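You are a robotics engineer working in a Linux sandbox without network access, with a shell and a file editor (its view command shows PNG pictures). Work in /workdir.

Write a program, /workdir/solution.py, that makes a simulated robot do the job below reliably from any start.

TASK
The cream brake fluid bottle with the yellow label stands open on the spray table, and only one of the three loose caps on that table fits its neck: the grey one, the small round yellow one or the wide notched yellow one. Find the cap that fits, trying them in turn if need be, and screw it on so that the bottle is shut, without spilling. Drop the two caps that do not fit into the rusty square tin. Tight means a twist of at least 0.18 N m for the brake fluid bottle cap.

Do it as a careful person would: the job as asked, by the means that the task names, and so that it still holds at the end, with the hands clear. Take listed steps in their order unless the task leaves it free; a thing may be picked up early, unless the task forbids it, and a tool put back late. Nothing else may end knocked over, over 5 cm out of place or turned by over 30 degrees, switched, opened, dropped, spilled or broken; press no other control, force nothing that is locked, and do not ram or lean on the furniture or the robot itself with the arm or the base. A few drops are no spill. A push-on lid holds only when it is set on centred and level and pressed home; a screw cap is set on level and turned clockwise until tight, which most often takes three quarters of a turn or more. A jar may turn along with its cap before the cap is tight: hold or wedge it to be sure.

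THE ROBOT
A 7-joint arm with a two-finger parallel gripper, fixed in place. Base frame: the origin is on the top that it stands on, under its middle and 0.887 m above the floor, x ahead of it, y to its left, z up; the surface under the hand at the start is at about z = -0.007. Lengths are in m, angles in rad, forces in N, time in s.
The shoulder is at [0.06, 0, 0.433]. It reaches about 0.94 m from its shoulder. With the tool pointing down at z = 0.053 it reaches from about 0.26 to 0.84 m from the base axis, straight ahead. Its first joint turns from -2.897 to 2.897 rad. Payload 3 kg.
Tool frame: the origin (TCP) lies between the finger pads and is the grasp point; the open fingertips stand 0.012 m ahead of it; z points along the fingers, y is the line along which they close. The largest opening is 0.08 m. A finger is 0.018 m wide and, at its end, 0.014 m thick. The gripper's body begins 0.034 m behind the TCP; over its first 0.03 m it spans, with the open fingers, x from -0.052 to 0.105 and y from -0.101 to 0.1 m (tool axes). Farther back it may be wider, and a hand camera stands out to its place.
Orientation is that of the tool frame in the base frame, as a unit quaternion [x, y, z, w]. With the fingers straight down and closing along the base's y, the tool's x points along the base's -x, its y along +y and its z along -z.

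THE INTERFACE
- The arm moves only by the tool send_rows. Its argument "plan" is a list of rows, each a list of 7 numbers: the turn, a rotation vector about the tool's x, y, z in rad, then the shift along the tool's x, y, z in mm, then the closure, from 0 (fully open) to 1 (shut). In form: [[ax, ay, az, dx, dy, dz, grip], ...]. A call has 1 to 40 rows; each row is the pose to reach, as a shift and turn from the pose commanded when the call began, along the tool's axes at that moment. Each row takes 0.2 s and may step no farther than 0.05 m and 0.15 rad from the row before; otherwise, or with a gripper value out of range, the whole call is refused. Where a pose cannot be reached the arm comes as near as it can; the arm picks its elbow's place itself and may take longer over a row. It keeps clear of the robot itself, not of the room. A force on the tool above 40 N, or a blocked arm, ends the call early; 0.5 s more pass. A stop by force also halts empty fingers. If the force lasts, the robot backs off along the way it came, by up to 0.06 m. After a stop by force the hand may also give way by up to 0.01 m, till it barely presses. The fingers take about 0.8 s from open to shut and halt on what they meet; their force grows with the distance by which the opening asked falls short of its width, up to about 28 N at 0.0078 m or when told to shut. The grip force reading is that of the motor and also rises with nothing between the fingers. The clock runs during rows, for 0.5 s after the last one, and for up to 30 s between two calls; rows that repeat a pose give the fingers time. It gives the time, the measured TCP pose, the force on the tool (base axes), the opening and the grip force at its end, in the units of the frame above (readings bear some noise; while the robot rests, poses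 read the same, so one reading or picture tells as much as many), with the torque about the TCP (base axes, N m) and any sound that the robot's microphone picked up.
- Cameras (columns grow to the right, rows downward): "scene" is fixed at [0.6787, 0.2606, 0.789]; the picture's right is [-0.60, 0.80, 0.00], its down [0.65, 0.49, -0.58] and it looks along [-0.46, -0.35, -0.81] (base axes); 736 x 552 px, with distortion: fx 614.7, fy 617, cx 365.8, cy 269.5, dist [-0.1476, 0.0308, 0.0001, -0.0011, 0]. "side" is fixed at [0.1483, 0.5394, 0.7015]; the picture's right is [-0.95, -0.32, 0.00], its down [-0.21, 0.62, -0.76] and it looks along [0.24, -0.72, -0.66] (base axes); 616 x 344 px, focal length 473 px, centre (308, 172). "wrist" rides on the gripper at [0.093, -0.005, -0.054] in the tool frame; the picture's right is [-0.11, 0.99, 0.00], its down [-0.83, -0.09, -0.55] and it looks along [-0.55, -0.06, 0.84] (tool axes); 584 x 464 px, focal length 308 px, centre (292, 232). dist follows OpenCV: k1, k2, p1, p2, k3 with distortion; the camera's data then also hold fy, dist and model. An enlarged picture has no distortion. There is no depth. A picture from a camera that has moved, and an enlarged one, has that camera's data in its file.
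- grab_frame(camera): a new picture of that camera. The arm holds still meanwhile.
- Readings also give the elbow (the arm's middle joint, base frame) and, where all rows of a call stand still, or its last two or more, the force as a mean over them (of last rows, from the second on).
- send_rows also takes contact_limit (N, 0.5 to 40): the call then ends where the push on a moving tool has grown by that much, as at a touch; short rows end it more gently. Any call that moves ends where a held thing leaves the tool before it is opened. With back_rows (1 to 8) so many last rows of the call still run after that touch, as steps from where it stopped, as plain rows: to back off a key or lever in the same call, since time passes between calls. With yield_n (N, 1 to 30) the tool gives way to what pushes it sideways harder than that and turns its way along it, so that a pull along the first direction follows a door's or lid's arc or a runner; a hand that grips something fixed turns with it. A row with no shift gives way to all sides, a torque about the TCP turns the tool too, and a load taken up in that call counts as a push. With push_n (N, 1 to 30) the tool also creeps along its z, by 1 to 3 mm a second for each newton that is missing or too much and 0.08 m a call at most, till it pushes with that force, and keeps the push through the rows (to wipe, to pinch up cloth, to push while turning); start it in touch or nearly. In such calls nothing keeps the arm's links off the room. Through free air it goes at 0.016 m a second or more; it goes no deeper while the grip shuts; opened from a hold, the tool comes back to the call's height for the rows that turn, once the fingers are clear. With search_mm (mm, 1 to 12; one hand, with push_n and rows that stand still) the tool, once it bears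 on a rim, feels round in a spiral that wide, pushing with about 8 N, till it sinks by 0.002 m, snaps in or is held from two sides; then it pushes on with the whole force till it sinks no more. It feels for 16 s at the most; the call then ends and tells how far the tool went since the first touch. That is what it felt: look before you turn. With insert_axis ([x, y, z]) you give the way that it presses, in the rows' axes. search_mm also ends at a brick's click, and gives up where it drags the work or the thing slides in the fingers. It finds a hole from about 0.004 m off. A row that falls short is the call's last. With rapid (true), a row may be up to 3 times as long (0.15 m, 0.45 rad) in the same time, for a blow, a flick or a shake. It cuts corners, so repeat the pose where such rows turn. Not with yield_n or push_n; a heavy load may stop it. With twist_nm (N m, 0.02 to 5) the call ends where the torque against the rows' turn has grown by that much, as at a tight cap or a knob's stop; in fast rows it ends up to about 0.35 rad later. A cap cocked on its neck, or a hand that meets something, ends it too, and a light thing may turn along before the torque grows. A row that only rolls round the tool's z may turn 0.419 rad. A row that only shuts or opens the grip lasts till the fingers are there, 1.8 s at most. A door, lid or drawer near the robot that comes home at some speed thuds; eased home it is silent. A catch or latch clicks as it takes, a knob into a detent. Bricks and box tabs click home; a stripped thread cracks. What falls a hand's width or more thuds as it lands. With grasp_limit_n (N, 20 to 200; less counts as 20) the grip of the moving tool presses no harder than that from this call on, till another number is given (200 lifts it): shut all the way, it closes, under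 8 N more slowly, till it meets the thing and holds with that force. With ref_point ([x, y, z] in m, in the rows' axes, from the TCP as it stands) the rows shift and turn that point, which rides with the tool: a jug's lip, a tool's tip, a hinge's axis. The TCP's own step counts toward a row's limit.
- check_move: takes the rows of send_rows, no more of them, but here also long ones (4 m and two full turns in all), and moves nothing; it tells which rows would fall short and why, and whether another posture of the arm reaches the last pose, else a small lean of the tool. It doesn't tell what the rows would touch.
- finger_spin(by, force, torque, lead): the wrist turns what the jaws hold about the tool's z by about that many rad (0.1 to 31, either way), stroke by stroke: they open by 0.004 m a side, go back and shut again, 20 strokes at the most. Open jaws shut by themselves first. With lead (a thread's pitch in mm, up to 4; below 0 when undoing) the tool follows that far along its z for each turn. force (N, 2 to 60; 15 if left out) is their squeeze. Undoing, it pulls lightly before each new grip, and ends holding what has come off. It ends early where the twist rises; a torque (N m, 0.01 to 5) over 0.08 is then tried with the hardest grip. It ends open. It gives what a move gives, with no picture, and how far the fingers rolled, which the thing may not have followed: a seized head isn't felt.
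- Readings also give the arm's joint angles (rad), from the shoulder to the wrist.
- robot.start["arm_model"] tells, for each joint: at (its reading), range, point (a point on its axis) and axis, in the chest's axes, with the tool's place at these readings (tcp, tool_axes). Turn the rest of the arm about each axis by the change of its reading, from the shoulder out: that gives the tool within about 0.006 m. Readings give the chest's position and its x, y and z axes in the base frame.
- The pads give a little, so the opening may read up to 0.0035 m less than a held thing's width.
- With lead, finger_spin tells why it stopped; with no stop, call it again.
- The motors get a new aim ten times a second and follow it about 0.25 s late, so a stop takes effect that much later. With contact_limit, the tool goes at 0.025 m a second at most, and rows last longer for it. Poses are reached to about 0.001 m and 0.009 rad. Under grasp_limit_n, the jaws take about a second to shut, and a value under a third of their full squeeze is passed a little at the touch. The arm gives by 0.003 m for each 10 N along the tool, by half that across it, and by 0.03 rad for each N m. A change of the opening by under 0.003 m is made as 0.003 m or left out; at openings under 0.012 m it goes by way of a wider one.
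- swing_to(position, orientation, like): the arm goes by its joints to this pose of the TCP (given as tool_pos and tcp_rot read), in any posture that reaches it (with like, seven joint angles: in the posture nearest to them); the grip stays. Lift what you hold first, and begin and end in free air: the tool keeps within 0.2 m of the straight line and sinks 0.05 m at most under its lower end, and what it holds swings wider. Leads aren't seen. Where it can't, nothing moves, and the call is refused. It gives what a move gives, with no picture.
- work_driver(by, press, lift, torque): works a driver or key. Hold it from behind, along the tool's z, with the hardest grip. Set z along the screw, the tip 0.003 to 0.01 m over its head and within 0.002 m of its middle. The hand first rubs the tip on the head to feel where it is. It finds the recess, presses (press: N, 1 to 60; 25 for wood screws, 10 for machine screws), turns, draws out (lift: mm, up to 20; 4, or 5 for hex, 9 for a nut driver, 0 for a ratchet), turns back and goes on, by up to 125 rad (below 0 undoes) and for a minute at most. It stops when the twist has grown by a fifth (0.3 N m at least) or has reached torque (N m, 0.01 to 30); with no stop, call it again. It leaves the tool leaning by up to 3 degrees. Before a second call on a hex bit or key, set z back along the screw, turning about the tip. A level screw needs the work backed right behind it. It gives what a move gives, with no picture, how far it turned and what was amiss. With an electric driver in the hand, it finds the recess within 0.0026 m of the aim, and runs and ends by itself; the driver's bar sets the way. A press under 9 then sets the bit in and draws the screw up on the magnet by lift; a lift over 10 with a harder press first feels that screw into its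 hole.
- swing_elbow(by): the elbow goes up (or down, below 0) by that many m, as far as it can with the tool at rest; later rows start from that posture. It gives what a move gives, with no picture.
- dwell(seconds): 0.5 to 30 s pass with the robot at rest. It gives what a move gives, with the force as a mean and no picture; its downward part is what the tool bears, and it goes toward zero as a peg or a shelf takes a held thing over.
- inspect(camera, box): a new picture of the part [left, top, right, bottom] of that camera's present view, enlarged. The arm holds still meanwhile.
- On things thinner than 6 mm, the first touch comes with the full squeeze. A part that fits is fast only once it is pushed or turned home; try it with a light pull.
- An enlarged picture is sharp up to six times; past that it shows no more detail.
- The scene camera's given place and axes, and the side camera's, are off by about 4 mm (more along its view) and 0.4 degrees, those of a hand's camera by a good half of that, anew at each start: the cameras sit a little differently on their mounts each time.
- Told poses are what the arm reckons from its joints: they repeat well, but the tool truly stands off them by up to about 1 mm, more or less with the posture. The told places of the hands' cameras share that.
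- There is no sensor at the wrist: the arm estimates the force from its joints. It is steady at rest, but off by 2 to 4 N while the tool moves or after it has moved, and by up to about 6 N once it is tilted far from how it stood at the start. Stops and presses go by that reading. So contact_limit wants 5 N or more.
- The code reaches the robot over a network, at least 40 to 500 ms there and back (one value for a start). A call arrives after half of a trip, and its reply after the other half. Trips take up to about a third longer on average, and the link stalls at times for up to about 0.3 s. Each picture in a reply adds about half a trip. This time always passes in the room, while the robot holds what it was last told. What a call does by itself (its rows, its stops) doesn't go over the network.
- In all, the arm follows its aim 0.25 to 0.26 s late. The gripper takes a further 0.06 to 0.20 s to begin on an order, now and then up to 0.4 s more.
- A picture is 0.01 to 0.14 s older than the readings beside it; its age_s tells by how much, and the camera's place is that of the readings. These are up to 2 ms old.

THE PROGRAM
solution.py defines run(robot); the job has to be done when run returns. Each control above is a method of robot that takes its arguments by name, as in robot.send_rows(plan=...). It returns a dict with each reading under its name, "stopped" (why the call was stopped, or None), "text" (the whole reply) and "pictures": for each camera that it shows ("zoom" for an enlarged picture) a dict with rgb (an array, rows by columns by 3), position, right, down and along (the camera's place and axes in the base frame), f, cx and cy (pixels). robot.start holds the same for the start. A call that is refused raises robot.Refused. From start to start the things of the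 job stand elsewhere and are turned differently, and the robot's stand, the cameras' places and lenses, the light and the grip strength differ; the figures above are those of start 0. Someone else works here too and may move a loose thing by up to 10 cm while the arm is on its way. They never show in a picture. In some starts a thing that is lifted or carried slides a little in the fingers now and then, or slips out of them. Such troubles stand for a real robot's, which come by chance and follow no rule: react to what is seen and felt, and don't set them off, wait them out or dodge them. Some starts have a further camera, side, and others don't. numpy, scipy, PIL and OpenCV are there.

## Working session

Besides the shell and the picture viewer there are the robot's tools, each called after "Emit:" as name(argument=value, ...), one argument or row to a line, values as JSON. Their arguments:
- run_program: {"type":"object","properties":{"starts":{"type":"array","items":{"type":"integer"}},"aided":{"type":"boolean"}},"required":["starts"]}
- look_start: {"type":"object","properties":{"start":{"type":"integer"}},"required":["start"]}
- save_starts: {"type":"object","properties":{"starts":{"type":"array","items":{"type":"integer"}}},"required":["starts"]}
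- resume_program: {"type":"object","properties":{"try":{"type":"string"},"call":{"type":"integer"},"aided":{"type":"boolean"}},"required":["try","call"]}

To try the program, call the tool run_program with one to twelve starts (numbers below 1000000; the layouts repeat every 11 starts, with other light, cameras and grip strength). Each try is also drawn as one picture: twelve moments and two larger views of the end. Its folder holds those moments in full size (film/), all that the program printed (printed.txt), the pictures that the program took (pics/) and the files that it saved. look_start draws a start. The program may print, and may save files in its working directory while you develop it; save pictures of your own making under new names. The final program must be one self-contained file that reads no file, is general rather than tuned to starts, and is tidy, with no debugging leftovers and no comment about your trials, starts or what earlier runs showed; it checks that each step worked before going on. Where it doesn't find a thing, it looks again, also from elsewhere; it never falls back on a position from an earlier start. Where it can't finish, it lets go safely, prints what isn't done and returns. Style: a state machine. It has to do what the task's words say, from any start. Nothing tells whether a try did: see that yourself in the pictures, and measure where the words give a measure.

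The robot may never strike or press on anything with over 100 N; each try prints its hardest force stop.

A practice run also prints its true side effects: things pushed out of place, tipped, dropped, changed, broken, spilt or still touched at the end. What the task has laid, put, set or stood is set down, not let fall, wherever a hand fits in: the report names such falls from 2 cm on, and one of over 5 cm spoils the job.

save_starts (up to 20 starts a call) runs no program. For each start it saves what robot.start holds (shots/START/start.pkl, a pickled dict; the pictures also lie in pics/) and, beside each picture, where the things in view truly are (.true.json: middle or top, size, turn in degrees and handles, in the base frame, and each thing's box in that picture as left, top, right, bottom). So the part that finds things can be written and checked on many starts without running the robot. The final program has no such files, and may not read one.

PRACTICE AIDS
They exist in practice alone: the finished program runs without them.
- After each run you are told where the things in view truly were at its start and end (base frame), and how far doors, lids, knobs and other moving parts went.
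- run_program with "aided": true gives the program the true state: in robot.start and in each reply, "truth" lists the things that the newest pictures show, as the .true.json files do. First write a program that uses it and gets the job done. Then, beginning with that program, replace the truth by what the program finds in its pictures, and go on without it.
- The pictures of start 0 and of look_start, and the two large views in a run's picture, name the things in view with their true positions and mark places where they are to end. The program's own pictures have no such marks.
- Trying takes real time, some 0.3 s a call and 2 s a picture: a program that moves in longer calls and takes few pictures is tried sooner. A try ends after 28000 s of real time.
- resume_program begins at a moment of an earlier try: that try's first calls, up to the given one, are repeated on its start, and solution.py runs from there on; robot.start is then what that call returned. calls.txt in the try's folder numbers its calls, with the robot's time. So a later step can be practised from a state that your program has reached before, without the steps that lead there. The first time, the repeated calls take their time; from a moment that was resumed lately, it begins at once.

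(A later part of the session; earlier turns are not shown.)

```bash
cd /workdir && sed -n 520,1000p solution.py
```

```text
    spread = np.concatenate([doubts, *cameras.values()])
    rows, misses = [], []
    for view, edges in sightings:
        points, normals = thing.outline(view.place, len(edges))
        across = unit(np.cross(edges - view.place, np.cross(UP, normals)))
        on_top = points[:, 2] > thing.foot[2]
        pixel = np.linalg.norm(thing.top - view.place) / view.focal[0]
        across /= (0.6 * pixel + np.where(on_top, RAGGED.get(thing.kind, 0.0001), 0.001))[:, None]
        own = np.c_[across, dot(across, normals), across[:, 2] * on_top, dot(across, np.cross(UP, points - thing.foot))]
        mount = np.c_[-across @ view.holder, np.cross(across, points - view.place) @ view.holder]
        rows.append(np.hstack([own] + [mount * (camera == view.camera) for camera in cameras]) * spread)
        misses.append(dot(across, edges - points) + own @ (thing.measures - guess.measures))
    shown = np.isfinite(misses)
    rows, misses = np.array(rows)[shown], np.array(misses)[shown]
    change = np.zeros(len(spread))
    for scale in np.geomspace(30, 1, 12):
        weights = 0.1 / (1 + ((misses - rows @ change) / scale) ** 2)
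        change = np.linalg.solve(rows.T * weights @ rows + np.eye(len(spread)), rows.T * weights @ misses)
    agree = np.zeros(shown.shape)
    agree[shown] = np.abs(misses - rows @ change) < 2
    measures, *mounts = (change * spread).reshape(-1, 6)
    measures += guess.measures
    thing = replace(guess, foot=measures[:3], radius=measures[3], height=measures[4], yaw=measures[5])
    return thing, dict(zip(cameras, mounts)), agree.mean(axis=1)


def measure(views, guess, reach, doubt_xy=0.03):
    """Fit a thing to the pictures.

    Gives how many whole outlines' worth of edges agree, the thing, and by how much the hand's camera sits off.
    """
    doubts = (doubt_xy, doubt_xy, guess.doubt_z, guess.doubt_size * guess.radius, guess.doubt_size * guess.height, 0.2)
    thing = guess
    for _ in range(2):
        sightings = [(view, sight(view, thing, reach * (1 if view.on_hand else 1.5))) for view in views]
        thing, mounts, agree = adjust(guess, thing, sightings, doubts)
    return np.sum(agree ** 2), thing, mounts.get("wrist")


def find(views, like, reach):
    """Search the pictures for a thing like this one. Gives how sure the best find is, and the thing."""
    best = 0.0, like
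    for chance, guess in candidates(views, like, reach):
        sure, thing, _ = measure(views, guess, 0.012)
        best = max(best, (chance * sure, thing), key=lambda pair: pair[0])
    return best


def find_stray(views, earlier, like, world):
    """Search for a fallen cap that may lie askew, as a lump of its colour where the earlier pictures show none.

    Gives the cap, with its yaw along the lump's longest level line, or None if the lump is faint or too big for a cap.
    """
    def own_colour(pictures, points):
        tones = np.array([view.at(points) @ contrast(like.kind) for view in pictures])
        return ramp(tones, 0.12, 0.04) if like.kind == GREY else ramp(tones, -0.3, -0.5)

    def shares(points):
        was = 1 - seen_mean(1 - own_colour(earlier, points), 0, 1)
        was = ndimage.maximum_filter(ndimage.uniform_filter(was, 3), 3)
        now = seen_mean(own_colour(views, points), 0, 5)
        return ndimage.uniform_filter([now, now - was], (1, 3, 3)) * (world.gaps(points, like.kind) > 0)

    def lump(share):
        labels, _ = ndimage.label(share >= 0.65 * share.flat[new.argmax()])
        return layers[labels == labels.flat[new.argmax()]]

    views = [view.without(thing for thing in world.things.values() if thing.kind != like.kind) for view in views]
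    step, rise = 0.005, 0.007
    layers = np.array([grid(like.foot + height * UP, 0.8, step) for height in np.arange(0.01, 0.06, rise)])
    present, new = np.stack([shares(layer) for layer in layers], axis=1)
    if new.max() < 0.58 or len(lump(present)) * step ** 2 * rise > BIGGEST_LUMP:
        return None
    middle = lump(new).mean(axis=0)
    x, y = np.linalg.svd((lump(new) - middle)[:, :2], full_matrices=False)[2][0]
    foot = np.r_[middle[:2], max(middle[2] - 0.018, like.foot[2])]
    return replace(like, foot=foot, yaw=np.arctan2(y, x), askew=True)


# ---------------------------------------------------------------- free space and plans

OPEN = 0.08
TRAVEL_HEIGHT, LOOKOUT_HEIGHT = 0.215, 0.42


class World:
    """What is known of the table and all that stands on it."""

    def __init__(self):
        self.level = 0.0
        self.borders = []
        self.things = {}
        self.bumps = []         # places where the hand met something unseen
        self.bare = self.clutter = np.zeros((0, 3))

    def gaps(self, points, without=None):
        """Distance of points from the robot's stand, the room and the things, less what each of them needs."""
        gaps = [stand_gap(points) - 0.002]
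        height = points[..., 2] - self.level
        for normal, distance in self.borders[:1]:       # the wall, which may carry ducts and shelves higher up
            need = np.interp(height, (0.38, 0.45, 0.68, 0.75), (0.025, 0.065, 0.065, 0.175))
            gaps.append(distance - need - points @ normal)
        for normal, distance in self.borders[1:]:       # furniture beside the table
            gaps.append(np.maximum(distance - 0.025 - points @ normal, height - 0.45))
        for bump in self.bumps:
            gaps.append(np.linalg.norm(points - bump, axis=-1) - 0.04)
        for kind, thing in self.things.items():
            if kind != without:
                gaps.append(thing.gap(points) - {BOTTLE: 0.01, TIN: 0.006}.get(kind, 0.002))
        return np.minimum.reduce(gaps)

    def clutter_gap(self, points):
        """Distance of points from the low things that are no part of the job."""
        if not len(self.clutter):
            return np.ones(points.shape[:-1])
        level_gap = cKDTree(self.clutter[:, :2]).query(points[..., :2], distance_upper_bound=0.1)[0]
        return np.maximum(np.minimum(level_gap, 0.1) - 0.003, points[..., 2] - self.level - 0.038)

    def clearance(self, q, opening, without=None):
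        """Least room about the whole arm at postures q; below zero where it meets something or a joint's end."""
        q = np.atleast_2d(q)
        shape = arm_shape(opening)
        link, radius = shape[:, 0], shape[:, 4]
        centres = ball_centres(q, shape)
        body, far = link < 2, link > 3
        around = (self.gaps(centres[:, ~body], without) - radius[~body]).min(axis=1)
        far &= radius > 0.0055
        between = np.linalg.norm(centres[:, body, None] - centres[:, None, far], axis=-1)
        own = (between - radius[body, None] - radius[far]).min(axis=(1, 2)) - 0.015
        low = (centres[..., 2] - radius).min(axis=1) < self.level - 0.002
        strained = np.any((q < JOINT_LOW - 0.02) | (q > JOINT_HIGH + 0.02), axis=1) | (q[:, 5] > 2.1)
        return np.where(low | strained, -1.0, np.minimum(around, own))


def awkwardness(q, q_now):
    """Cost of a posture: the way there, a dropped elbow, a twisted forearm, joints near their ends."""
    slack = np.minimum(q - JOINT_LOW, JOINT_HIGH - q).min(axis=-1)
    way = np.abs(q - q_now) @ (0.3, 0.3, 0.3, 0.2, 0.2, 0.2, 0.05)
    droop = np.sin(q[..., 1]) * np.sin(q[..., 2])
    return way + 3 * droop ** 2 + 0.15 * q[..., 2] ** 2 + 0.1 * q[..., 4] ** 2 + 2 * ramp(slack, 0.15, 0.0)


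def trace(q, poses):
    """The postures (steps, n, 7) that the arm takes from q along straight ways through these poses."""
    path = np.atleast_2d(q)[None]
    for place, axes in poses:
        origins, frames = link_frames(path[-1, 0])
        way = max(np.linalg.norm(place - origins[0, 6]) / 0.015, np.linalg.norm(rotvec(axes @ frames[0, 6].T)) / 0.12)
        path = np.concatenate([path, follow(path[-1], place, axes, int(way) + 1)])
    return path


def entry_posture(world, q_now, poses, opening, without=None):
    """The cost and the best posture at the first pose from which the arm gets through all of them."""
    q = postures(*poses[-1])
    q = q[np.abs(q[:, 2]) < 1.7]
    q = q[world.clearance(q, opening, without) > 0] if len(q) else q
    if not len(q):
        return np.inf, None
    path = trace(q[::len(q) // 24 + 1], poses[-2::-1])
    room = world.clearance(path.reshape(-1, 7), opening, without).reshape(path.shape[:2])
    slack = np.minimum(path - JOINT_LOW, JOINT_HIGH - path).min(axis=(0, 2))
    jerk = np.abs(np.diff(path, axis=0, prepend=path[:1])).max(axis=(0, 2))
    cost = (awkwardness(path, q_now) + ramp(room, 0.03, 0)).mean(axis=0) + 3 * jerk + 0.4 * path[-1, :, 4] ** 2
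    cost[(room.min(axis=0) <= 0) | (slack < 0.02) | (jerk > 0.35)] = np.inf
    return cost.min(), path[-1, cost.argmin()]


def joint_route(world, start, goal, opening, laden=False, shun=None):
    """Postures to swing through from start to goal, clear of all.

    A laden hand also keeps its way short and low, and beside the thing to shun rather than over it.
    """
    def fault(route):
        q = np.vstack([np.linspace(a, b, int(np.abs(b - a).max() / 0.06) + 2) for a, b in zip(route, route[1:])])
        room = world.clearance(q, opening)
        tool = link_frames(q)[0][:, 6]
        lack = min(0.025, 0.8 * room[0], 0.8 * room[-1], room[0] - 0.001) - room.min()
        dip = min(tool[0, 2], tool[-1, 2], world.level + TRAVEL_HEIGHT) - 0.015 - tool[:, 2].min()
        beside = np.minimum(shun.gap(tool * (1, 1, 0) + shun.foot[2] * UP), 0.03) if shun else np.zeros(1)
        trespass = min(beside[0], beside[-1]) - beside.min()
        detour = np.linalg.norm(np.diff(tool, axis=0), axis=1).sum() - 1.2 * np.linalg.norm(tool[-1] - tool[0])
        climb = tool[:, 2].max() - max(tool[0, 2], tool[-1, 2]) - 0.02
        return max(lack, dip, 0), laden * (max(detour, 0) + 4 * max(climb, 0) + 5 * trespass)

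    best = np.linspace(start, goal, 5)[[0, 1, 3, 4]]
    least = fault(best)
    if not any(least):
        return [goal]
    dice = np.random.default_rng(0)
    for spread in np.tile((0.03, 0.06, 0.12, 0.25), 200 if laden else 50):
        route = best.copy()
        route[1:3] += (dice.normal(0, spread, 7) + dice.normal(0, spread / 2, (2, 7))) * (0.5, 1, 0.5, 1, 0.5, 1, 1)
        best, least = min((best, least), (route, fault(route)), key=lambda pair: pair[1])
        if not any(least):
            break
    return best[1:] if least[0] < 0.012 else None


@dataclass
class Grasp:
    """A way to a cap: down from high to hover, where the camera sees it, and on until the fingers flank it."""
    axes: np.ndarray
    offset: np.ndarray      # of the TCP from the cap's foot
    back: np.ndarray        # from the grasp to the hover pose
    rise: np.ndarray        # from the hover pose to the high one
    opening: float
    lean: float
    entry: np.ndarray = None

    def poses(self, cap):
        place = cap.foot + self.offset
        return [(place + self.back + self.rise, self.axes), (place + self.back, self.axes), (place, self.axes)]

    def deepen(self, world, cap):
        """Aim as near to the middle of a newly measured cap as there is room for; False if there is none."""
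        offsets = np.linspace(self.offset * UP, self.offset, 20)
        room = hand_room(world, cap, cap.foot + offsets, self.axes, self.opening)[0]
        self.offset = offsets[np.argmax(room >= min(0.001, room.max()))]
        return room.max() > -0.001


def fingertip_drop(lean):
    """How far the fingers reach down below the TCP."""
    return 0.012 * np.cos(lean) + 0.009 * np.abs(np.sin(lean))


def hand_room(world, cap, places, axes, opening):
    """Room about the hand alone at these poses: from what it must not touch, and from the clutter."""
    hand = arm_shape(opening)
    hand = hand[hand[:, 0] == 6]
    centres = places[..., None, :] + np.einsum("...ij,bj->...bi", axes, hand[:, 1:4])
    return ((world.gaps(centres, cap.kind) - hand[:, 4]).min(axis=-1),
            (world.clutter_gap(centres) - hand[:, 4]).min(axis=-1))


def grasps(world, q_now, cap, upright=False):
    """The grasps that the arm can make on a cap, the best first.

    In a tight spot the hand leans about the line of its fingers, or pinches the cap short of its middle.
    """
    opening = OPEN if cap.askew else min(OPEN, 2 * max(cap.radius, ROUGH_SIZE[cap.kind][0]) + 0.016)
    leans = np.radians([0] if upright else range(-30, 55, 5))
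    shorts = [0] if upright else [0, 0.004, 0.009, 0.014, 0.019, 0.024]
    side, lean, short = np.array(list(itertools.product(np.radians(np.arange(0, 360, 7.5)), leans, shorts))).T
    axes = turn(heading(side - np.pi / 2) * lean[:, None]) @ turn(np.outer(side, UP)) @ hand_down(0.0)
    offset = np.outer(fingertip_drop(lean) + np.where(np.abs(lean) < 0.3, 0.0025, 0.001), UP)
    offset -= heading(side) * (short * np.sign(lean))[:, None]
    room, tidy = hand_room(world, cap, cap.foot + offset, axes, opening)
    outward = unit((cap.foot - SHOULDER) * (1, 1, 0))
    cost = (1.5 * np.abs(lean) + 0.3 * (lean != 0) + 200 * short + 3 * (short > 0.005) + 2 * ramp(room, 0.015, 0)
            + 0.5 * ramp(room, 0.05, 0) + 3 * ramp(tidy, 0.006, -0.004) + 0.1 * heading(side) @ outward
            + 4 * cap.askew * np.cos(side - cap.yaw) ** 2)
    for index in [i for i in np.argsort(cost) if room[i] > 0][:150]:
        away = -heading(side[index]) * np.sign(lean[index])
        for back in (-axes[index][:, 2], unit(UP + 2 * away), UP)[:3 if lean[index] else 1]:
            options = []
            for out in (0.0, 0.05, 0.1, 0.15):
                rise = (TRAVEL_HEIGHT - offset[index, 2] - 0.06 * back[2]) * UP + out * outward
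                grasp = Grasp(axes[index], offset[index], 0.06 * back, rise, opening, lean[index])
                high, hover, low = (place for place, _ in grasp.poses(cap))
                way = np.vstack([np.linspace(low, hover, 8), np.linspace(hover, high, 12)])
                if hand_room(world, cap, way, grasp.axes, opening)[0].min() >= min(0.6 * room[index], 0.008):
                    strain, grasp.entry = entry_posture(world, q_now, grasp.poses(cap), opening, cap.kind)
                    options.append((strain + 5 * out, out, grasp))
            if options and np.isfinite(min(options)[0]):
                yield min(options)[2]
                break


def station(world, q_now, top, bottom, opening, without, spans=(0.0,), axes=hand_down(0.0)):
    """How the hand can come straight down from top to bottom and there turn clockwise by one of the spans.

    Gives the posture at the top, the tool's axes (these, turned about the vertical) and the first span with room.
    """
    for span in spans:
        options = []
        for side in np.radians(np.arange(0, 360, 15)):
            turned = [turn(UP * (side - angle)) @ axes for angle in np.unique([0, span / 2, span])]
            poses = [(top, turned[0])] + [(bottom, each) for each in turned]
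            strain, entry = entry_posture(world, q_now, poses, opening, without)
            options.append((strain, side, entry, turned[0]))
        if np.isfinite(min(options)[0]):
            return *min(options)[2:], span
    raise Setback(f"there is no room for the hand over the {without}")


def lookout(world, q_now, bearing):
    """A posture from which the hand's camera overlooks the table at this bearing, or None."""
    for reach, lean in ((0.38, 0.35), (0.35, 0.26), (0.31, 0.1), (0.25, 0.0)):
        place = AXIS + reach * heading(bearing) + LOOKOUT_HEIGHT * UP
        strain, q = entry_posture(world, q_now, [(place, hand_down(bearing, lean, bearing + np.pi))], OPEN)
        if np.isfinite(strain) and World().clearance(q, OPEN)[0] > 0.02:
            return q
    return None


# ---------------------------------------------------------------- the robot

GIVE = np.array([0.00015, 0.00015, 0.0003])     # of the upright hand, in m for each N


class Setback(Exception):
    """A step did not go as planned."""


class Miss(Setback):
    """From near by, a thing is not what it seemed from afar."""


class Arm:
    """The robot's calls, with its newest readings."""

    def __init__(self, robot):
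        self.robot = robot
        self.grip = 0.0
        self.whites = {}
        self.mount = None
        self.take(robot.start)
        self.first_views = {camera: self.view(camera, picture) for camera, picture in robot.start["pictures"].items()}
        self.first_place, self.first_axes = self.place, self.axes

    def take(self, reply):
        """Note a reply's readings; False if the call was stopped."""
        self.q = np.array(reply["joint angles"], float)
        self.place = np.array(reply["tool_pos"], float)
        self.axes = Rotation.from_quat(reply["tcp_rot"]).as_matrix()
        self.opening = reply["opening"]
        self.force = np.array(reply.get("mean force", reply["force"]), float)
        self.twist = reply["wrist_torque"][2]
        self.stopped = reply["stopped"]
        return not self.stopped

    @property
    def upright(self):
        return hand_down(np.arctan2(self.axes[1, 0], self.axes[0, 0]))

    def send(self, rows, **options):
        """Rows are turns and shifts (m) along the tool's axes."""
        plan = [[*(np.asarray(row) * (1, 1, 1, 1000, 1000, 1000)).tolist(), self.grip] for row in rows]
        return self.take(self.robot.send_rows(plan=plan, **options))

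    def go(self, place, axes=None, pace=0.025, **options):
        """Go straight to a pose; False if something stopped the tool."""
        spin = np.zeros(3) if axes is None else rotvec(self.axes.T @ axes)
        shift = (place - self.place) @ self.axes
        count = min(int(max(np.linalg.norm(shift) / pace, np.linalg.norm(spin) / 0.14)) + 1, 40)
        return self.send(np.linspace(np.zeros(6), np.r_[spin, shift], count + 1)[1:], **options)

    def reach(self, place, axes=None, **options):
        if not self.go(place, axes, **options) or np.linalg.norm(place - self.place) > 0.008:
            raise Setback(self.stopped or "the hand did not get where it was sent")

    def roll(self, angle, **options):
        count = int(abs(angle) / 0.3) + 1
        return self.send([(0, 0, angle * (k + 1) / count, 0, 0, 0) for k in range(count)], **options)

    def stay(self, count=1, **options):
        return self.send(np.zeros((count, 6)), **options)

    def jaws(self, opening):
        self.grip = float(np.clip(1 - opening / OPEN, 0, 1))
        self.stay()

    def bear(self, force, anchor, roll=0.0):
        """Roll the upright hand while easing it toward this downward force and, near the anchor, out of side loads."""
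        shift = 0.4 * GIVE * (self.force - force * UP) + 0.08 * (anchor - self.place) * (1, 1, 0)
        spin = 0.7 * rotvec(self.axes.T @ self.upright) + (0, 0, roll)
        rows = np.linspace(np.zeros(6), np.r_[spin, shift @ self.axes], int(np.linalg.norm(spin) / 0.12) + 2)[1:]
        return self.send(np.vstack([rows, rows[[-1] * 3]]))

    def swing(self, goal):
        """Go to a posture by the joints, or, where that is refused, in rows along the same way; False if stopped."""
        pieces = int(np.max(np.abs(goal - self.q) * (1, 1.5, 1, 1.5, 1, 1, 0.3))) + 1
        stages = np.linspace(self.q, goal, pieces + 1)
        for before, q in zip(stages, stages[1:]):
            origins, frames = link_frames(np.linspace(before, q, 4)[1:])
            quaternion = Rotation.from_matrix(frames[-1, 6]).as_quat()
            try:
                free = self.take(self.robot.swing_to(position=origins[-1, 6].tolist(), orientation=quaternion.tolist(),
                                                     like=q.tolist()))
            except self.robot.Refused:
                free = all(self.go(place, axes, contact_limit=15) for place, axes in zip(origins[:, 6], frames[:, 6]))
            if not free:
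                return False
        return True

    def view(self, camera, picture, close=False):
        """close: what matters is so near the hand that only the fingers can hide it."""
        mount = self.mount if camera == "wrist" else None
        hulls = finger_hulls(self.q, self.opening, 0.003 if mount is None else 0.0)
        if not close:
            hulls += body_hulls(self.q, self.opening, camera == "wrist")
        view = View(camera, picture, self.axes, hulls, self.whites.get(camera), mount)
        self.whites[camera] = view.white
        return view

    def look(self, camera="wrist", close=False):
        return self.view(camera, self.robot.grab_frame(camera=camera)["pictures"][camera], close)

    def look_from_afar(self):
        return [self.look(camera) for camera in self.first_views if camera != "wrist"]

    def look_closer(self, point):
        """The hand camera's enlarged picture of what lies about this point."""
        view = self.first_views["wrist"]
        around = (point - self.place) @ self.axes + CUBE * (0.028, 0.028, 0.008)
        pixels = view.project(self.first_place + around @ self.first_axes.T).clip(0, view.tones.shape[1::-1])
        box = np.r_[pixels.min(axis=0), pixels.max(axis=0)].round().astype(int).tolist()
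        return self.view("wrist", self.robot.inspect(camera="wrist", box=box)["pictures"]["zoom"], close=True)


# ---------------------------------------------------------------- the job

TIGHT = 0.18                    # N m
RUN_PUSH, HOLD_PUSH = 16, 33    # N: pressed onto the table, the bottle stays put until its cap is tight
STROKES = np.radians([180, 150, 120, 90, 60, 40])
GRIP_HEIGHT = 0.0145            # of the TCP over the foot of a cap in an upright grasp
SEATED = 0.0035                 # a cap that reaches this far down the neck is not resting on its rim
NUDGES = 0.0012 * np.array([(0, 0), (0, 0), (1, 0), (-1, 0), (0, 1), (0, -1), (2, 0), (-2, 0)])
EMPTY = 0.008                   # jaws that shut further than this hold nothing
TRIES = 12


class Job:
    """The state machine: each state is a method that returns the next one, or raises a Setback."""

    def __init__(self, robot):
        self.arm, self.world = Arm(robot), World()
        self.todo = list(CAPS)      # the first is the one being dealt with
        self.undone = {}            # cap: why it was given up
        self.setbacks = dict.fromkeys(CAPS, 0)
        self.known = {kind: Thing(kind, np.zeros(3), *size) for kind, size in ROUGH_SIZE.items()}
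        self.room_views = []
        self.alarms = []            # places that a vessel seemed to have been moved to
        self.sunk = set()           # caps that slipped by the tin and have not been seen on the table since
        self.missed = None          # the cap as it seemed to lie, if the last setback was a miss of it
        self.fitting = None
        self.capped = False         # the fitting cap is on the bottle, tight or not
        self.hang = None            # the held cap's foot in the tool frame
        self.grasp = None
        self.way_out = []           # poses that lead back up to free air
        self.stroke = self.turned = 0.0

    def run(self):
        state = self.retract
        while state:
            try:
                state = state()
            except (Setback, self.arm.robot.Refused) as setback:
                state = None if state == self.let_go else self.note(setback)
        for kind, why in self.undone.items():
            goal = {None: "on the bottle or in the tin", kind: "tight on the bottle"}.get(self.fitting, "in the tin")
            print(f"Not done: the {kind} is not {goal} ({why}).")
        for kind in self.sunk:
            print(f"Not confirmed: the {kind} slipped by the tin and is not in sight; it has probably fallen in.")

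    def note(self, setback):
        """Count a setback against the cap in hand or next in turn, and give that cap up after too many."""
        if not self.todo:
            return self.let_go
        kind = self.todo[0]
        self.missed = self.world.things.get(kind) if isinstance(setback, Miss) else None
        self.setbacks[kind] += 1
        if self.setbacks[kind] >= TRIES:
            self.undone.setdefault(kind, str(setback))
        if self.setbacks[kind] < TRIES + 4:
            return self.recover
        self.undone = {**dict.fromkeys(self.todo, str(setback)), **self.undone}
        self.todo = []
        return self.let_go

    # ------------------------------------------------------------ states

    def retract(self):
        """Bring the hand in without turning it, for it may start right by the wall."""
        arm = self.arm
        inside = AXIS + 0.32 * unit((arm.place - AXIS) * (1, 1, 0)) + LOOKOUT_HEIGHT * UP
        way = trace(arm.q, [(inside, arm.axes)])[:, 0]
        free = np.logical_and.accumulate(self.world.clearance(way[1:], OPEN) > 0)
        arm.go(link_frames(way[free.sum()])[0][0, 6])
```

```bash
cd /workdir && sed -n 1000,1451p solution.py
```

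```text
        arm.go(link_frames(way[free.sum()])[0][0, 6])
        return self.survey

    def survey(self):
        """Overlook the table from one lookout after another, till all that should stand on it is plainly seen."""
        arm, world = self.arm, self.world
        before = world.things
        views = arm.look_from_afar() if self.room_views else list(arm.first_views.values())
        for count, q in enumerate(self.lookouts(views)):
            self.travel(q)
            views.append(arm.look())
            if count == 2:
                views += arm.look_from_afar()
            if count >= 2 and {BOTTLE, TIN, *self.todo, *self.sunk} <= {*self.identify(views, 2.0), *self.off_table}:
                break
        self.room_views = self.room_views or views
        world.things = self.identify(views, 0.5)
        for kind, thing in before.items():
            if thing.confirmed and kind in world.things and apart(world.things[kind].foot, thing.foot) < 0.006:
                world.things[kind] = thing
        if self.fitting:
            self.seek_strays(views)
        else:
            world.level = np.median([thing.foot[2] for thing in world.things.values()] or [0.0])
        world.bare, world.clutter = map_table(views, world.level, world.things.values())
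        self.todo = [kind for kind in self.todo if kind in world.things or kind not in self.sunk]
        self.todo += [kind for kind in CAPS if kind in world.things and kind not in [*self.todo, *self.undone]]
        self.sunk -= set(world.things)
        return self.choose if self.todo else None

    def choose(self):
        """Take up the next thing to do; with nothing left, a last survey shows whether a cap still lies about."""
        if self.hang is None:
            self.todo = [kind for kind in self.todo if kind not in self.undone]
        if not self.todo:
            return self.survey
        kind = self.todo[0]
        if kind in self.undone:
            return self.put_down
        for needed in (BOTTLE, TIN, kind):
            if needed not in [*self.world.things, *self.off_table]:
                raise Setback(f"the {needed} is not to be seen")
        if not self.fitting:
            return self.gauge
        if self.hang is None:
            return self.take_hold if kind in self.off_table else self.pick
        if kind != self.fitting:
            return self.drop
        return self.put_down if self.grasp.lean else self.seat

    def gauge(self):
        """Measure the bottle's mouth from all round. That tells the cap that fits, and how the hand's camera sits."""
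        arm, things = self.arm, self.world.things
        axes = self.go_over(BOTTLE, 0.02, STROKES)
        bottle = self.confirm(things[BOTTLE])
        views = []
        for height, part in ((0.09, 0), (0.05, 0), (0.02, 0), (0.02, 0.5), (0.02, 1), (0.05, 1), (0.09, 1)):
            arm.reach(bottle.top + height * UP, turn(-UP * part * self.stroke) @ axes)
            views.append(arm.look_closer(bottle.top))
            sure, bottle, mount = measure(views, things[BOTTLE], 0.022)
        if sure < 0.55 * len(views):
            raise Setback("the bottle's mouth could not be measured")
        walls = {kind: things[kind].radius - bottle.radius for kind in self.todo if kind in things}
        fits = [kind for kind in sorted(walls, key=walls.get) if 0.002 < walls[kind] < 0.009]
        if not fits:
            raise Setback("no cap in sight is as wide as the bottle's neck")
        self.fitting, arm.mount = fits[0], mount
        self.todo.sort(key=lambda kind: kind != self.fitting)
        things[BOTTLE] = replace(bottle, doubt_z=0.0001, doubt_size=0.0005)
        self.set_mouth(bottle.top[2])
        return self.choose

    def pick(self):
        """Take the next cap off the table; the fitting one with the hand upright, if there is room for that."""
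        arm, world, kind = self.arm, self.world, self.todo[0]
        cap = world.things[kind]
        cap = cap if cap.askew else cap.standing_at(world.level)
        upright = grasps(world, arm.q, cap, upright=True) if kind == self.fitting else []
        grasp = self.grasp = next(itertools.chain(upright, grasps(world, arm.q, cap)), None)
        if grasp is None:
            raise Setback(f"the hand cannot get at the {kind}")
        self.travel(grasp.entry)
        self.watch()
        arm.jaws(grasp.opening)
        high, hover, _ = grasp.poses(cap)
        self.way_out = [high]
        arm.reach(*hover)
        self.watch()
        cap = cap if cap.askew else self.confirm(cap)
        if not grasp.deepen(world, cap):
            raise Setback(f"the {kind} lies in a tighter spot than it seemed")
        self.way_out = [grasp.poses(cap)[1], high]
        if kind == self.fitting:
            cap = self.feel_table(cap if grasp.lean else self.close_in(cap))
        arm.go(cap.foot + grasp.offset, grasp.axes, pace=0.005, contact_limit=10)
        self.close_on(cap)
        return self.draw_out if np.linalg.norm(grasp.offset[:2]) > 0.007 else self.lift

    def draw_out(self):
        """A cap that could only be pinched by its edge is drawn out of its tight spot, to be gripped anew."""
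        arm, world, grasp = self.arm, self.world, self.grasp
        out = arm.place + grasp.back * (1, 1, 0)
        way = trace(arm.q, [(out, grasp.axes)])[1:, 0]
        tidy = hand_room(world, self.known[self.todo[0]], out, grasp.axes, grasp.opening)[1]
        if apart(out, arm.place) < 0.02 or min(world.clearance(way, grasp.opening).min(), tidy) < 0:
            return self.lift
        arm.reach(out, grasp.axes, pace=0.005, contact_limit=10)
        self.release(grasp.opening)
        raise Setback("the cap had to be drawn out")

    def lift(self):
        self.back_out()
        self.check_hold()
        return self.choose

    def put_down(self):
        """Set the held cap down on a roomy part of the table."""
        arm, world = self.arm, self.world
        spots = world.bare[::3]
        room = np.minimum(world.gaps(spots + 0.085 * UP) - 0.06, world.clutter_gap(spots))
        cost = 0.1 * apart(spots, arm.place) + 8 * (apart(spots, AXIS) - 0.38) ** 2 - np.minimum(room, 0.06)
        low = spots[cost.argmin()] + self.grasp.offset[2] * UP
        high = low + TRAVEL_HEIGHT * UP
        entry, axes, _ = station(world, arm.q, high, low, self.grasp.opening, "table", axes=self.grasp.axes)
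        self.travel(entry)
        self.watch()
        self.way_out = [(high, axes)]
        arm.reach(low + 0.02 * UP, axes)
        arm.go(low - 0.004 * UP, axes, pace=0.002, contact_limit=6)
        self.release(self.grasp.opening)
        raise Setback("the cap had to be set down")

    def seat(self):
        """Set the fitting cap onto the neck, level and centred; where it lands on the rim, try just beside."""
        arm, things = self.arm, self.world.things
        axes = self.go_over(BOTTLE, 0.005, STROKES)
        bottle = self.confirm(things[BOTTLE])
        for nudge in NUDGES @ axes.T[:2]:
            arm.reach(bottle.top + 0.05 * UP, axes)
            sure, bottle, _ = measure([arm.look_closer(bottle.top)], bottle, 0.005)
            if sure < 0.1:
                raise Setback("the bottle's mouth is not where it was")
            things[BOTTLE] = bottle
            if not self.sits_well():
                break
            aim = bottle.top - axes @ self.hang + nudge
            arm.reach(aim + 0.011 * UP, axes, pace=0.005)
            arm.reach(aim + 0.006 * UP, axes, pace=0.002)
            arm.go(aim - 0.014 * UP, axes, pace=0.001, contact_limit=6)
            self.sits_well()
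            if (arm.place + axes @ self.hang)[2] < bottle.top[2] - SEATED:
                self.capped, self.turned = True, 0.0
                return self.screw
        self.back_out()
        return self.put_down

    def take_hold(self):
        """Grip the cap where it sits or lies on the bottle."""
        bottle = self.world.things[BOTTLE]
        axes = self.go_over(BOTTLE, 0.005, STROKES)
        cap = self.close_in(self.cap_on(bottle))
        self.world.things[BOTTLE] = bottle.moved(cap.foot)
        self.arm.reach(cap.foot + GRIP_HEIGHT * UP, axes, pace=0.005, contact_limit=6)
        self.close_on(cap)
        self.capped, self.turned = cap.foot[2] < bottle.top[2] - SEATED, 0.0
        return self.tighten if self.capped else self.lift

    def screw(self):
        """Run the cap down its thread for as far as any cap runs free."""
        self.press(RUN_PUSH)
        for _ in range(16):
            self.twist_cap(RUN_PUSH, np.radians(15))
        return self.tighten

    def tighten(self):
        """Turn on in small steps, pinning the bottle, till the twist is well over the tight one.

        A single reading is noisy and offset, so means are compared with those of the same steps made with open jaws.
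        """
        arm = self.arm
        idle = self.regrip(idle_steps=24)
        self.press(HOLD_PUSH)
        twists = []
        for _ in range(200):
            self.twist_cap(HOLD_PUSH, 0.03)
            if arm.force[2] > 0.85 * HOLD_PUSH:
                twists.append(arm.twist - np.mean(idle))
            if any(len(twists) >= n and np.mean(twists[-n:]) > TIGHT + 0.6 / n for n in (20, 30, 40, 60)):
                break
        else:
            raise Setback("the cap does not get tight")
        self.press(0)
        self.release(arm.opening + 0.012)
        arm.go(arm.place + 0.04 * UP, arm.upright, pace=0.005)
        arm.jaws(OPEN)
        bottle = self.world.things[BOTTLE]
        sure, cap, _ = measure([arm.look(close=True)], self.cap_on(bottle), 0.012)
        if sure < 0.1:
            raise Setback("the cap is not on the bottle")
        print(f"The {self.fitting} is on the bottle, tightened to about {np.mean(twists[-20:]):.2f} N m.")
        self.world.things[BOTTLE] = bottle.moved(cap.foot)
        self.todo.pop(0)
        self.back_out()
        return self.choose

    def drop(self):
        """Let the held cap go inside the tin's mouth."""
        arm = self.arm
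        axes = self.go_over(TIN, -0.012)
        tin = self.confirm(self.world.things[TIN])
        self.way_out = [(tin.top + 0.09 * UP, axes)]
        arm.reach(tin.top + 0.05 * UP, axes)
        arm.reach(tin.top - 0.012 * UP, axes, contact_limit=8)
        self.check_hold()
        self.release(arm.opening + 0.012)
        self.todo.pop(0)
        self.back_out()
        return self.choose

    def recover(self):
        """After a setback: free the hand, keeping a cap that it still carries, and look at the table again."""
        arm, tin = self.arm, self.world.things.get(TIN)
        arm.stay(4)
        fitting = self.todo[0] == self.fitting
        if self.hang is not None and fitting and self.capped:
            self.press(0)
            self.release(self.grasp.opening)
        elif arm.grip == 1 and (self.hang is None or arm.opening < EMPTY):
            if self.hang is not None and not fitting and tin and apart(arm.place, tin.foot) < 2 * tin.radius:
                self.sunk.add(self.todo[0])
            self.release(self.grasp.opening)
        self.back_out()
        return self.survey

    def let_go(self):
        """As a last resort: lower what the hand holds till it bears on something, open, and rise."""
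        arm, place = self.arm, self.arm.place
        if self.hang is not None:
            arm.go(place * (1, 1, 0) + self.world.level * UP, contact_limit=6)
        self.release(arm.opening + 0.016)
        arm.go(np.maximum(place, (-1, -1, self.world.level + TRAVEL_HEIGHT)), contact_limit=10)
        return None

    # ------------------------------------------------------------ looking

    @property
    def off_table(self):
        """The caps in the hand and on the bottle."""
        return self.todo[:self.hang is not None] + [self.fitting] * bool(self.capped)

    def lookouts(self, views):
        """Postures ever farther to both sides, for as far as the views show the table; each setback shifts them."""
        world = self.world
        middle = np.arctan2(*(self.arm.place - AXIS)[1::-1]) + 0.25 * ((sum(self.setbacks.values()) + 1) % 3 - 1)
        bearings = middle + np.radians(36) * np.array(sorted(range(-6, 7), key=abs))
        for bearing in bearings[np.abs(bearings) < 1.95]:
            world.borders = find_borders(self.room_views + views, world.level)
            below = AXIS + 0.36 * heading(bearing) + world.level * UP
            if any(below @ normal > distance for normal, distance in world.borders):
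                continue
            tones = np.array([view.at(grid(below, 0.1, 0.02))[..., RED] for view in views])
            if np.sum(tones < 0.05) > 2 * np.sum(tones > 0.05) + 40:
                continue
            q = lookout(world, self.arm.q, bearing)
            if q is not None:
                yield q

    def identify(self, views, least):
        """The things of the job that the views show at least so surely; caps, which have look-alikes, need more."""
        things = {}
        for kind, like in self.known.items():
            if kind in self.off_table:
                continue
            like = replace(like, foot=AXIS + self.world.level * UP, confirmed=False)
            sure, thing = find(views, like, 0.7)
            if kind == BOTTLE and self.fitting:
                sure_capped, capped = self.find_capped(views, like, 0.7)
                self.capped = sure_capped > sure if max(sure, sure_capped) > least else self.capped
                sure, thing = (sure_capped, capped) if self.capped else (sure, thing)
            if sure > max(least, 1.0 if kind in [*self.todo, *self.sunk] else 2.0 if kind in CAPS else 0.0):
                things[kind] = thing
                views = [view.without([thing]) for view in views]
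        return things

    def seek_strays(self, views):
        """A cap for the tin that is not found, or only where it was just missed, may be on its edge or leaning."""
        world, missed = self.world, self.missed
        flat = set(world.things)
        if missed and not missed.askew and apart(world.things.get(missed.kind, missed).foot, missed.foot) < 0.04:
            flat.discard(missed.kind)
        for kind in sorted({*self.todo, *self.sunk} - {*flat, *self.off_table, self.fitting}):
            like = replace(self.known[kind], foot=AXIS + world.level * UP, confirmed=False)
            cap = find_stray(views, self.room_views, like, world)
            if cap:
                world.things[kind] = cap

    def cap_on(self, bottle):
        return replace(self.known[self.fitting], foot=bottle.top - 0.008 * UP, doubt_z=0.003)

    def find_capped(self, views, bottle, reach):
        """Find the bottle by the cap that covers its mouth."""
        sure, cap = find(views, self.cap_on(bottle), reach)
        return sure, bottle.moved(cap.foot)

    def watch(self):
        """Make sure that no camera shows the bottle or the tin somewhere new."""
        things = self.world.things
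        views = [self.arm.look()] + self.arm.look_from_afar()
        for vessel, seek in ((things[TIN], find), (things[BOTTLE], self.find_capped if self.capped else find)):
            sure, seen = seek(views, vessel, 0.13)
            if sure > 0.35 and apart(np.array([vessel.foot, *self.alarms]), seen.foot).min() > 0.025:
                self.alarms.append(seen.foot)
                raise Setback(f"the {vessel.kind} has been moved")

    def confirm(self, thing):
        """Measure a thing anew from just above it."""
        sure, thing, _ = measure([self.arm.look(close=thing.kind not in CAPS)], thing, 0.012)
        if sure < 0.15:
            raise Miss(f"the {thing.kind} is not where it was")
        thing.confirmed = True
        self.world.things[thing.kind] = thing
        return thing

    def close_in(self, cap):
        """Come down over the fitting cap in stages; the pictures on the way place it to a fraction of a millimetre."""
        arm, views = self.arm, []
        cap = replace(cap, doubt_z=0.006)
        for height in (0.09, 0.055, 0.03):
            arm.reach(cap.foot + height * UP, arm.upright)
            views.append(arm.look_closer(cap.foot + cap.height / 2 * UP))
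            sure, cap, _ = measure(views, cap, 0.006)
            if sure < 0.25 * len(views):
                raise Setback(f"the {cap.kind} is not where it was")
        return replace(cap, doubt_size=0.005)

    def sits_well(self):
        """Note how far the fitting cap has slid in the upright hand; False if it is no longer held well."""
        arm = self.arm
        cap = replace(self.known[self.fitting], foot=arm.place + arm.axes @ self.hang, doubt_z=0.006)
        sure, cap, _ = measure([arm.look_closer(cap.foot + cap.height / 2 * UP)], cap, 0.008, doubt_xy=0.0001)
        self.check_hold()
        self.hang[2] = (cap.foot - arm.place) @ arm.axes[:, 2]
        return sure > 0.04 and self.hang[2] < GRIP_HEIGHT + 0.0055

    def set_mouth(self, height):
        bottle, level = self.world.things[BOTTLE], self.world.level
        self.world.things[BOTTLE] = self.known[BOTTLE] = replace(bottle.standing_at(level), height=height - level)

    # ------------------------------------------------------------ moving

    def travel(self, goal):
        """Swing to a posture. Where something unseen stops the arm, note the place and go back."""
        arm, world = self.arm, self.world
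        laden = self.hang is not None
        if arm.grip and not laden:
            arm.jaws(OPEN)
        shun = world.things.get(TIN) if laden and self.todo[0] == self.fitting else None
        route = joint_route(world, arm.q, goal, arm.opening, laden, shun)
        if route is None:
            raise Setback("the arm has no free way")
        for q in route:
            start = arm.q
            if not arm.swing(q):
                if laden:
                    self.check_hold()
                onward = link_frames(np.linspace(arm.q, q, 20)[:2])[0][:, 6]
                world.bumps.append(arm.place + 0.08 * (unit(onward[1] - onward[0]) - arm.axes[:, 2]))
                arm.swing(start)
                raise Setback("the arm was stopped on its way")

    def go_over(self, kind, down_to, strokes=(0.0,)):
        """Bring the upright hand over a vessel, such that it can come down to this height over its top and turn."""
        high, low = self.world.things[kind].top + np.outer((0.09, down_to), UP)
        entry, axes, self.stroke = station(self.world, self.arm.q, high, low, OPEN, kind, strokes)
        self.travel(entry)
        self.watch()
        self.way_out = [(high, None)]
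        return axes

    def back_out(self):
        while self.way_out:
            self.arm.reach(*self.way_out[0])
            self.way_out.pop(0)

    def feel_table(self, cap):
        """Touch the table with the fingers beside a cap, and set the heights that the camera gave right by that."""
        arm, world, grasp = self.arm, self.world, self.grasp
        arm.reach(cap.foot + grasp.offset + 0.011 * UP, grasp.axes, pace=0.005, contact_limit=8)
        free = arm.go(cap.foot + grasp.offset - 0.018 * UP, grasp.axes, pace=0.001, contact_limit=6)
        error = arm.place[2] - fingertip_drop(grasp.lean) - cap.foot[2]
        if free or error > 0.012:
            raise Setback("the table is not where it was seen")
        arm.go(arm.place + 0.005 * UP, pace=0.005)
        arm.mount[2] -= error
        world.level, world.things[cap.kind] = cap.foot[2] + error, cap
        self.set_mouth(world.things[BOTTLE].top[2] + error)
        for kind, thing in world.things.items():
            world.things[kind] = self.known[kind] = replace(thing.standing_at(world.level), doubt_z=0.0002)
        return world.things[cap.kind]

    def close_on(self, cap):
        arm = self.arm
        arm.jaws(0)
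        if not (1.3 * cap.radius if cap.kind == self.fitting else EMPTY) < arm.opening < 2.6 * cap.radius:
            raise Miss(f"the fingers missed the {cap.kind}")
        self.hang = (cap.foot - arm.place) @ arm.axes * (1, 0, 1)
        self.world.things.pop(cap.kind, None)

    def check_hold(self):
        if not self.arm.stay() or self.arm.opening < EMPTY:
            raise Setback("the cap slipped out of the fingers")

    def release(self, opening):
        self.hang = None
        self.arm.jaws(opening)
        self.arm.stay(2)

    def press(self, force):
        for _ in range(5):
            self.arm.bear(force, self.world.things[BOTTLE].foot)

    def twist_cap(self, push, angle):
        """One clockwise step under a downward push; first a new grip, if the stroke is used up or the pads slid."""
        arm, bottle = self.arm, self.world.things[BOTTLE]
        if self.turned + angle > self.stroke or arm.place[2] < bottle.top[2]:
            self.regrip()
            self.press(push)
        arm.bear(push, bottle.foot, angle)
        self.turned += angle
        if arm.opening < EMPTY or apart(arm.place, bottle.foot) > 0.015:
            raise Setback("the hand lost its hold on the bottle's cap")

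    def regrip(self, idle_steps=0):
        """Let go of the cap, turn the hand back and grip again. Gives the twists read in so many idle steps."""
        arm = self.arm
        self.press(0)
        place = np.r_[arm.place[:2], self.world.things[BOTTLE].top[2] + 0.006]
        arm.jaws(arm.opening + 0.02)
        arm.roll(-self.turned)
        idle, self.turned = [], 0.0
        if idle_steps:
            for _ in range(idle_steps + 1):
                arm.roll(0.03)
                idle.append(arm.twist)
            arm.roll(-0.03 * len(idle))
        arm.reach(place, arm.upright, pace=0.002)
        arm.jaws(0)
        return idle[1:]


def run(robot):
    Job(robot).run()
```

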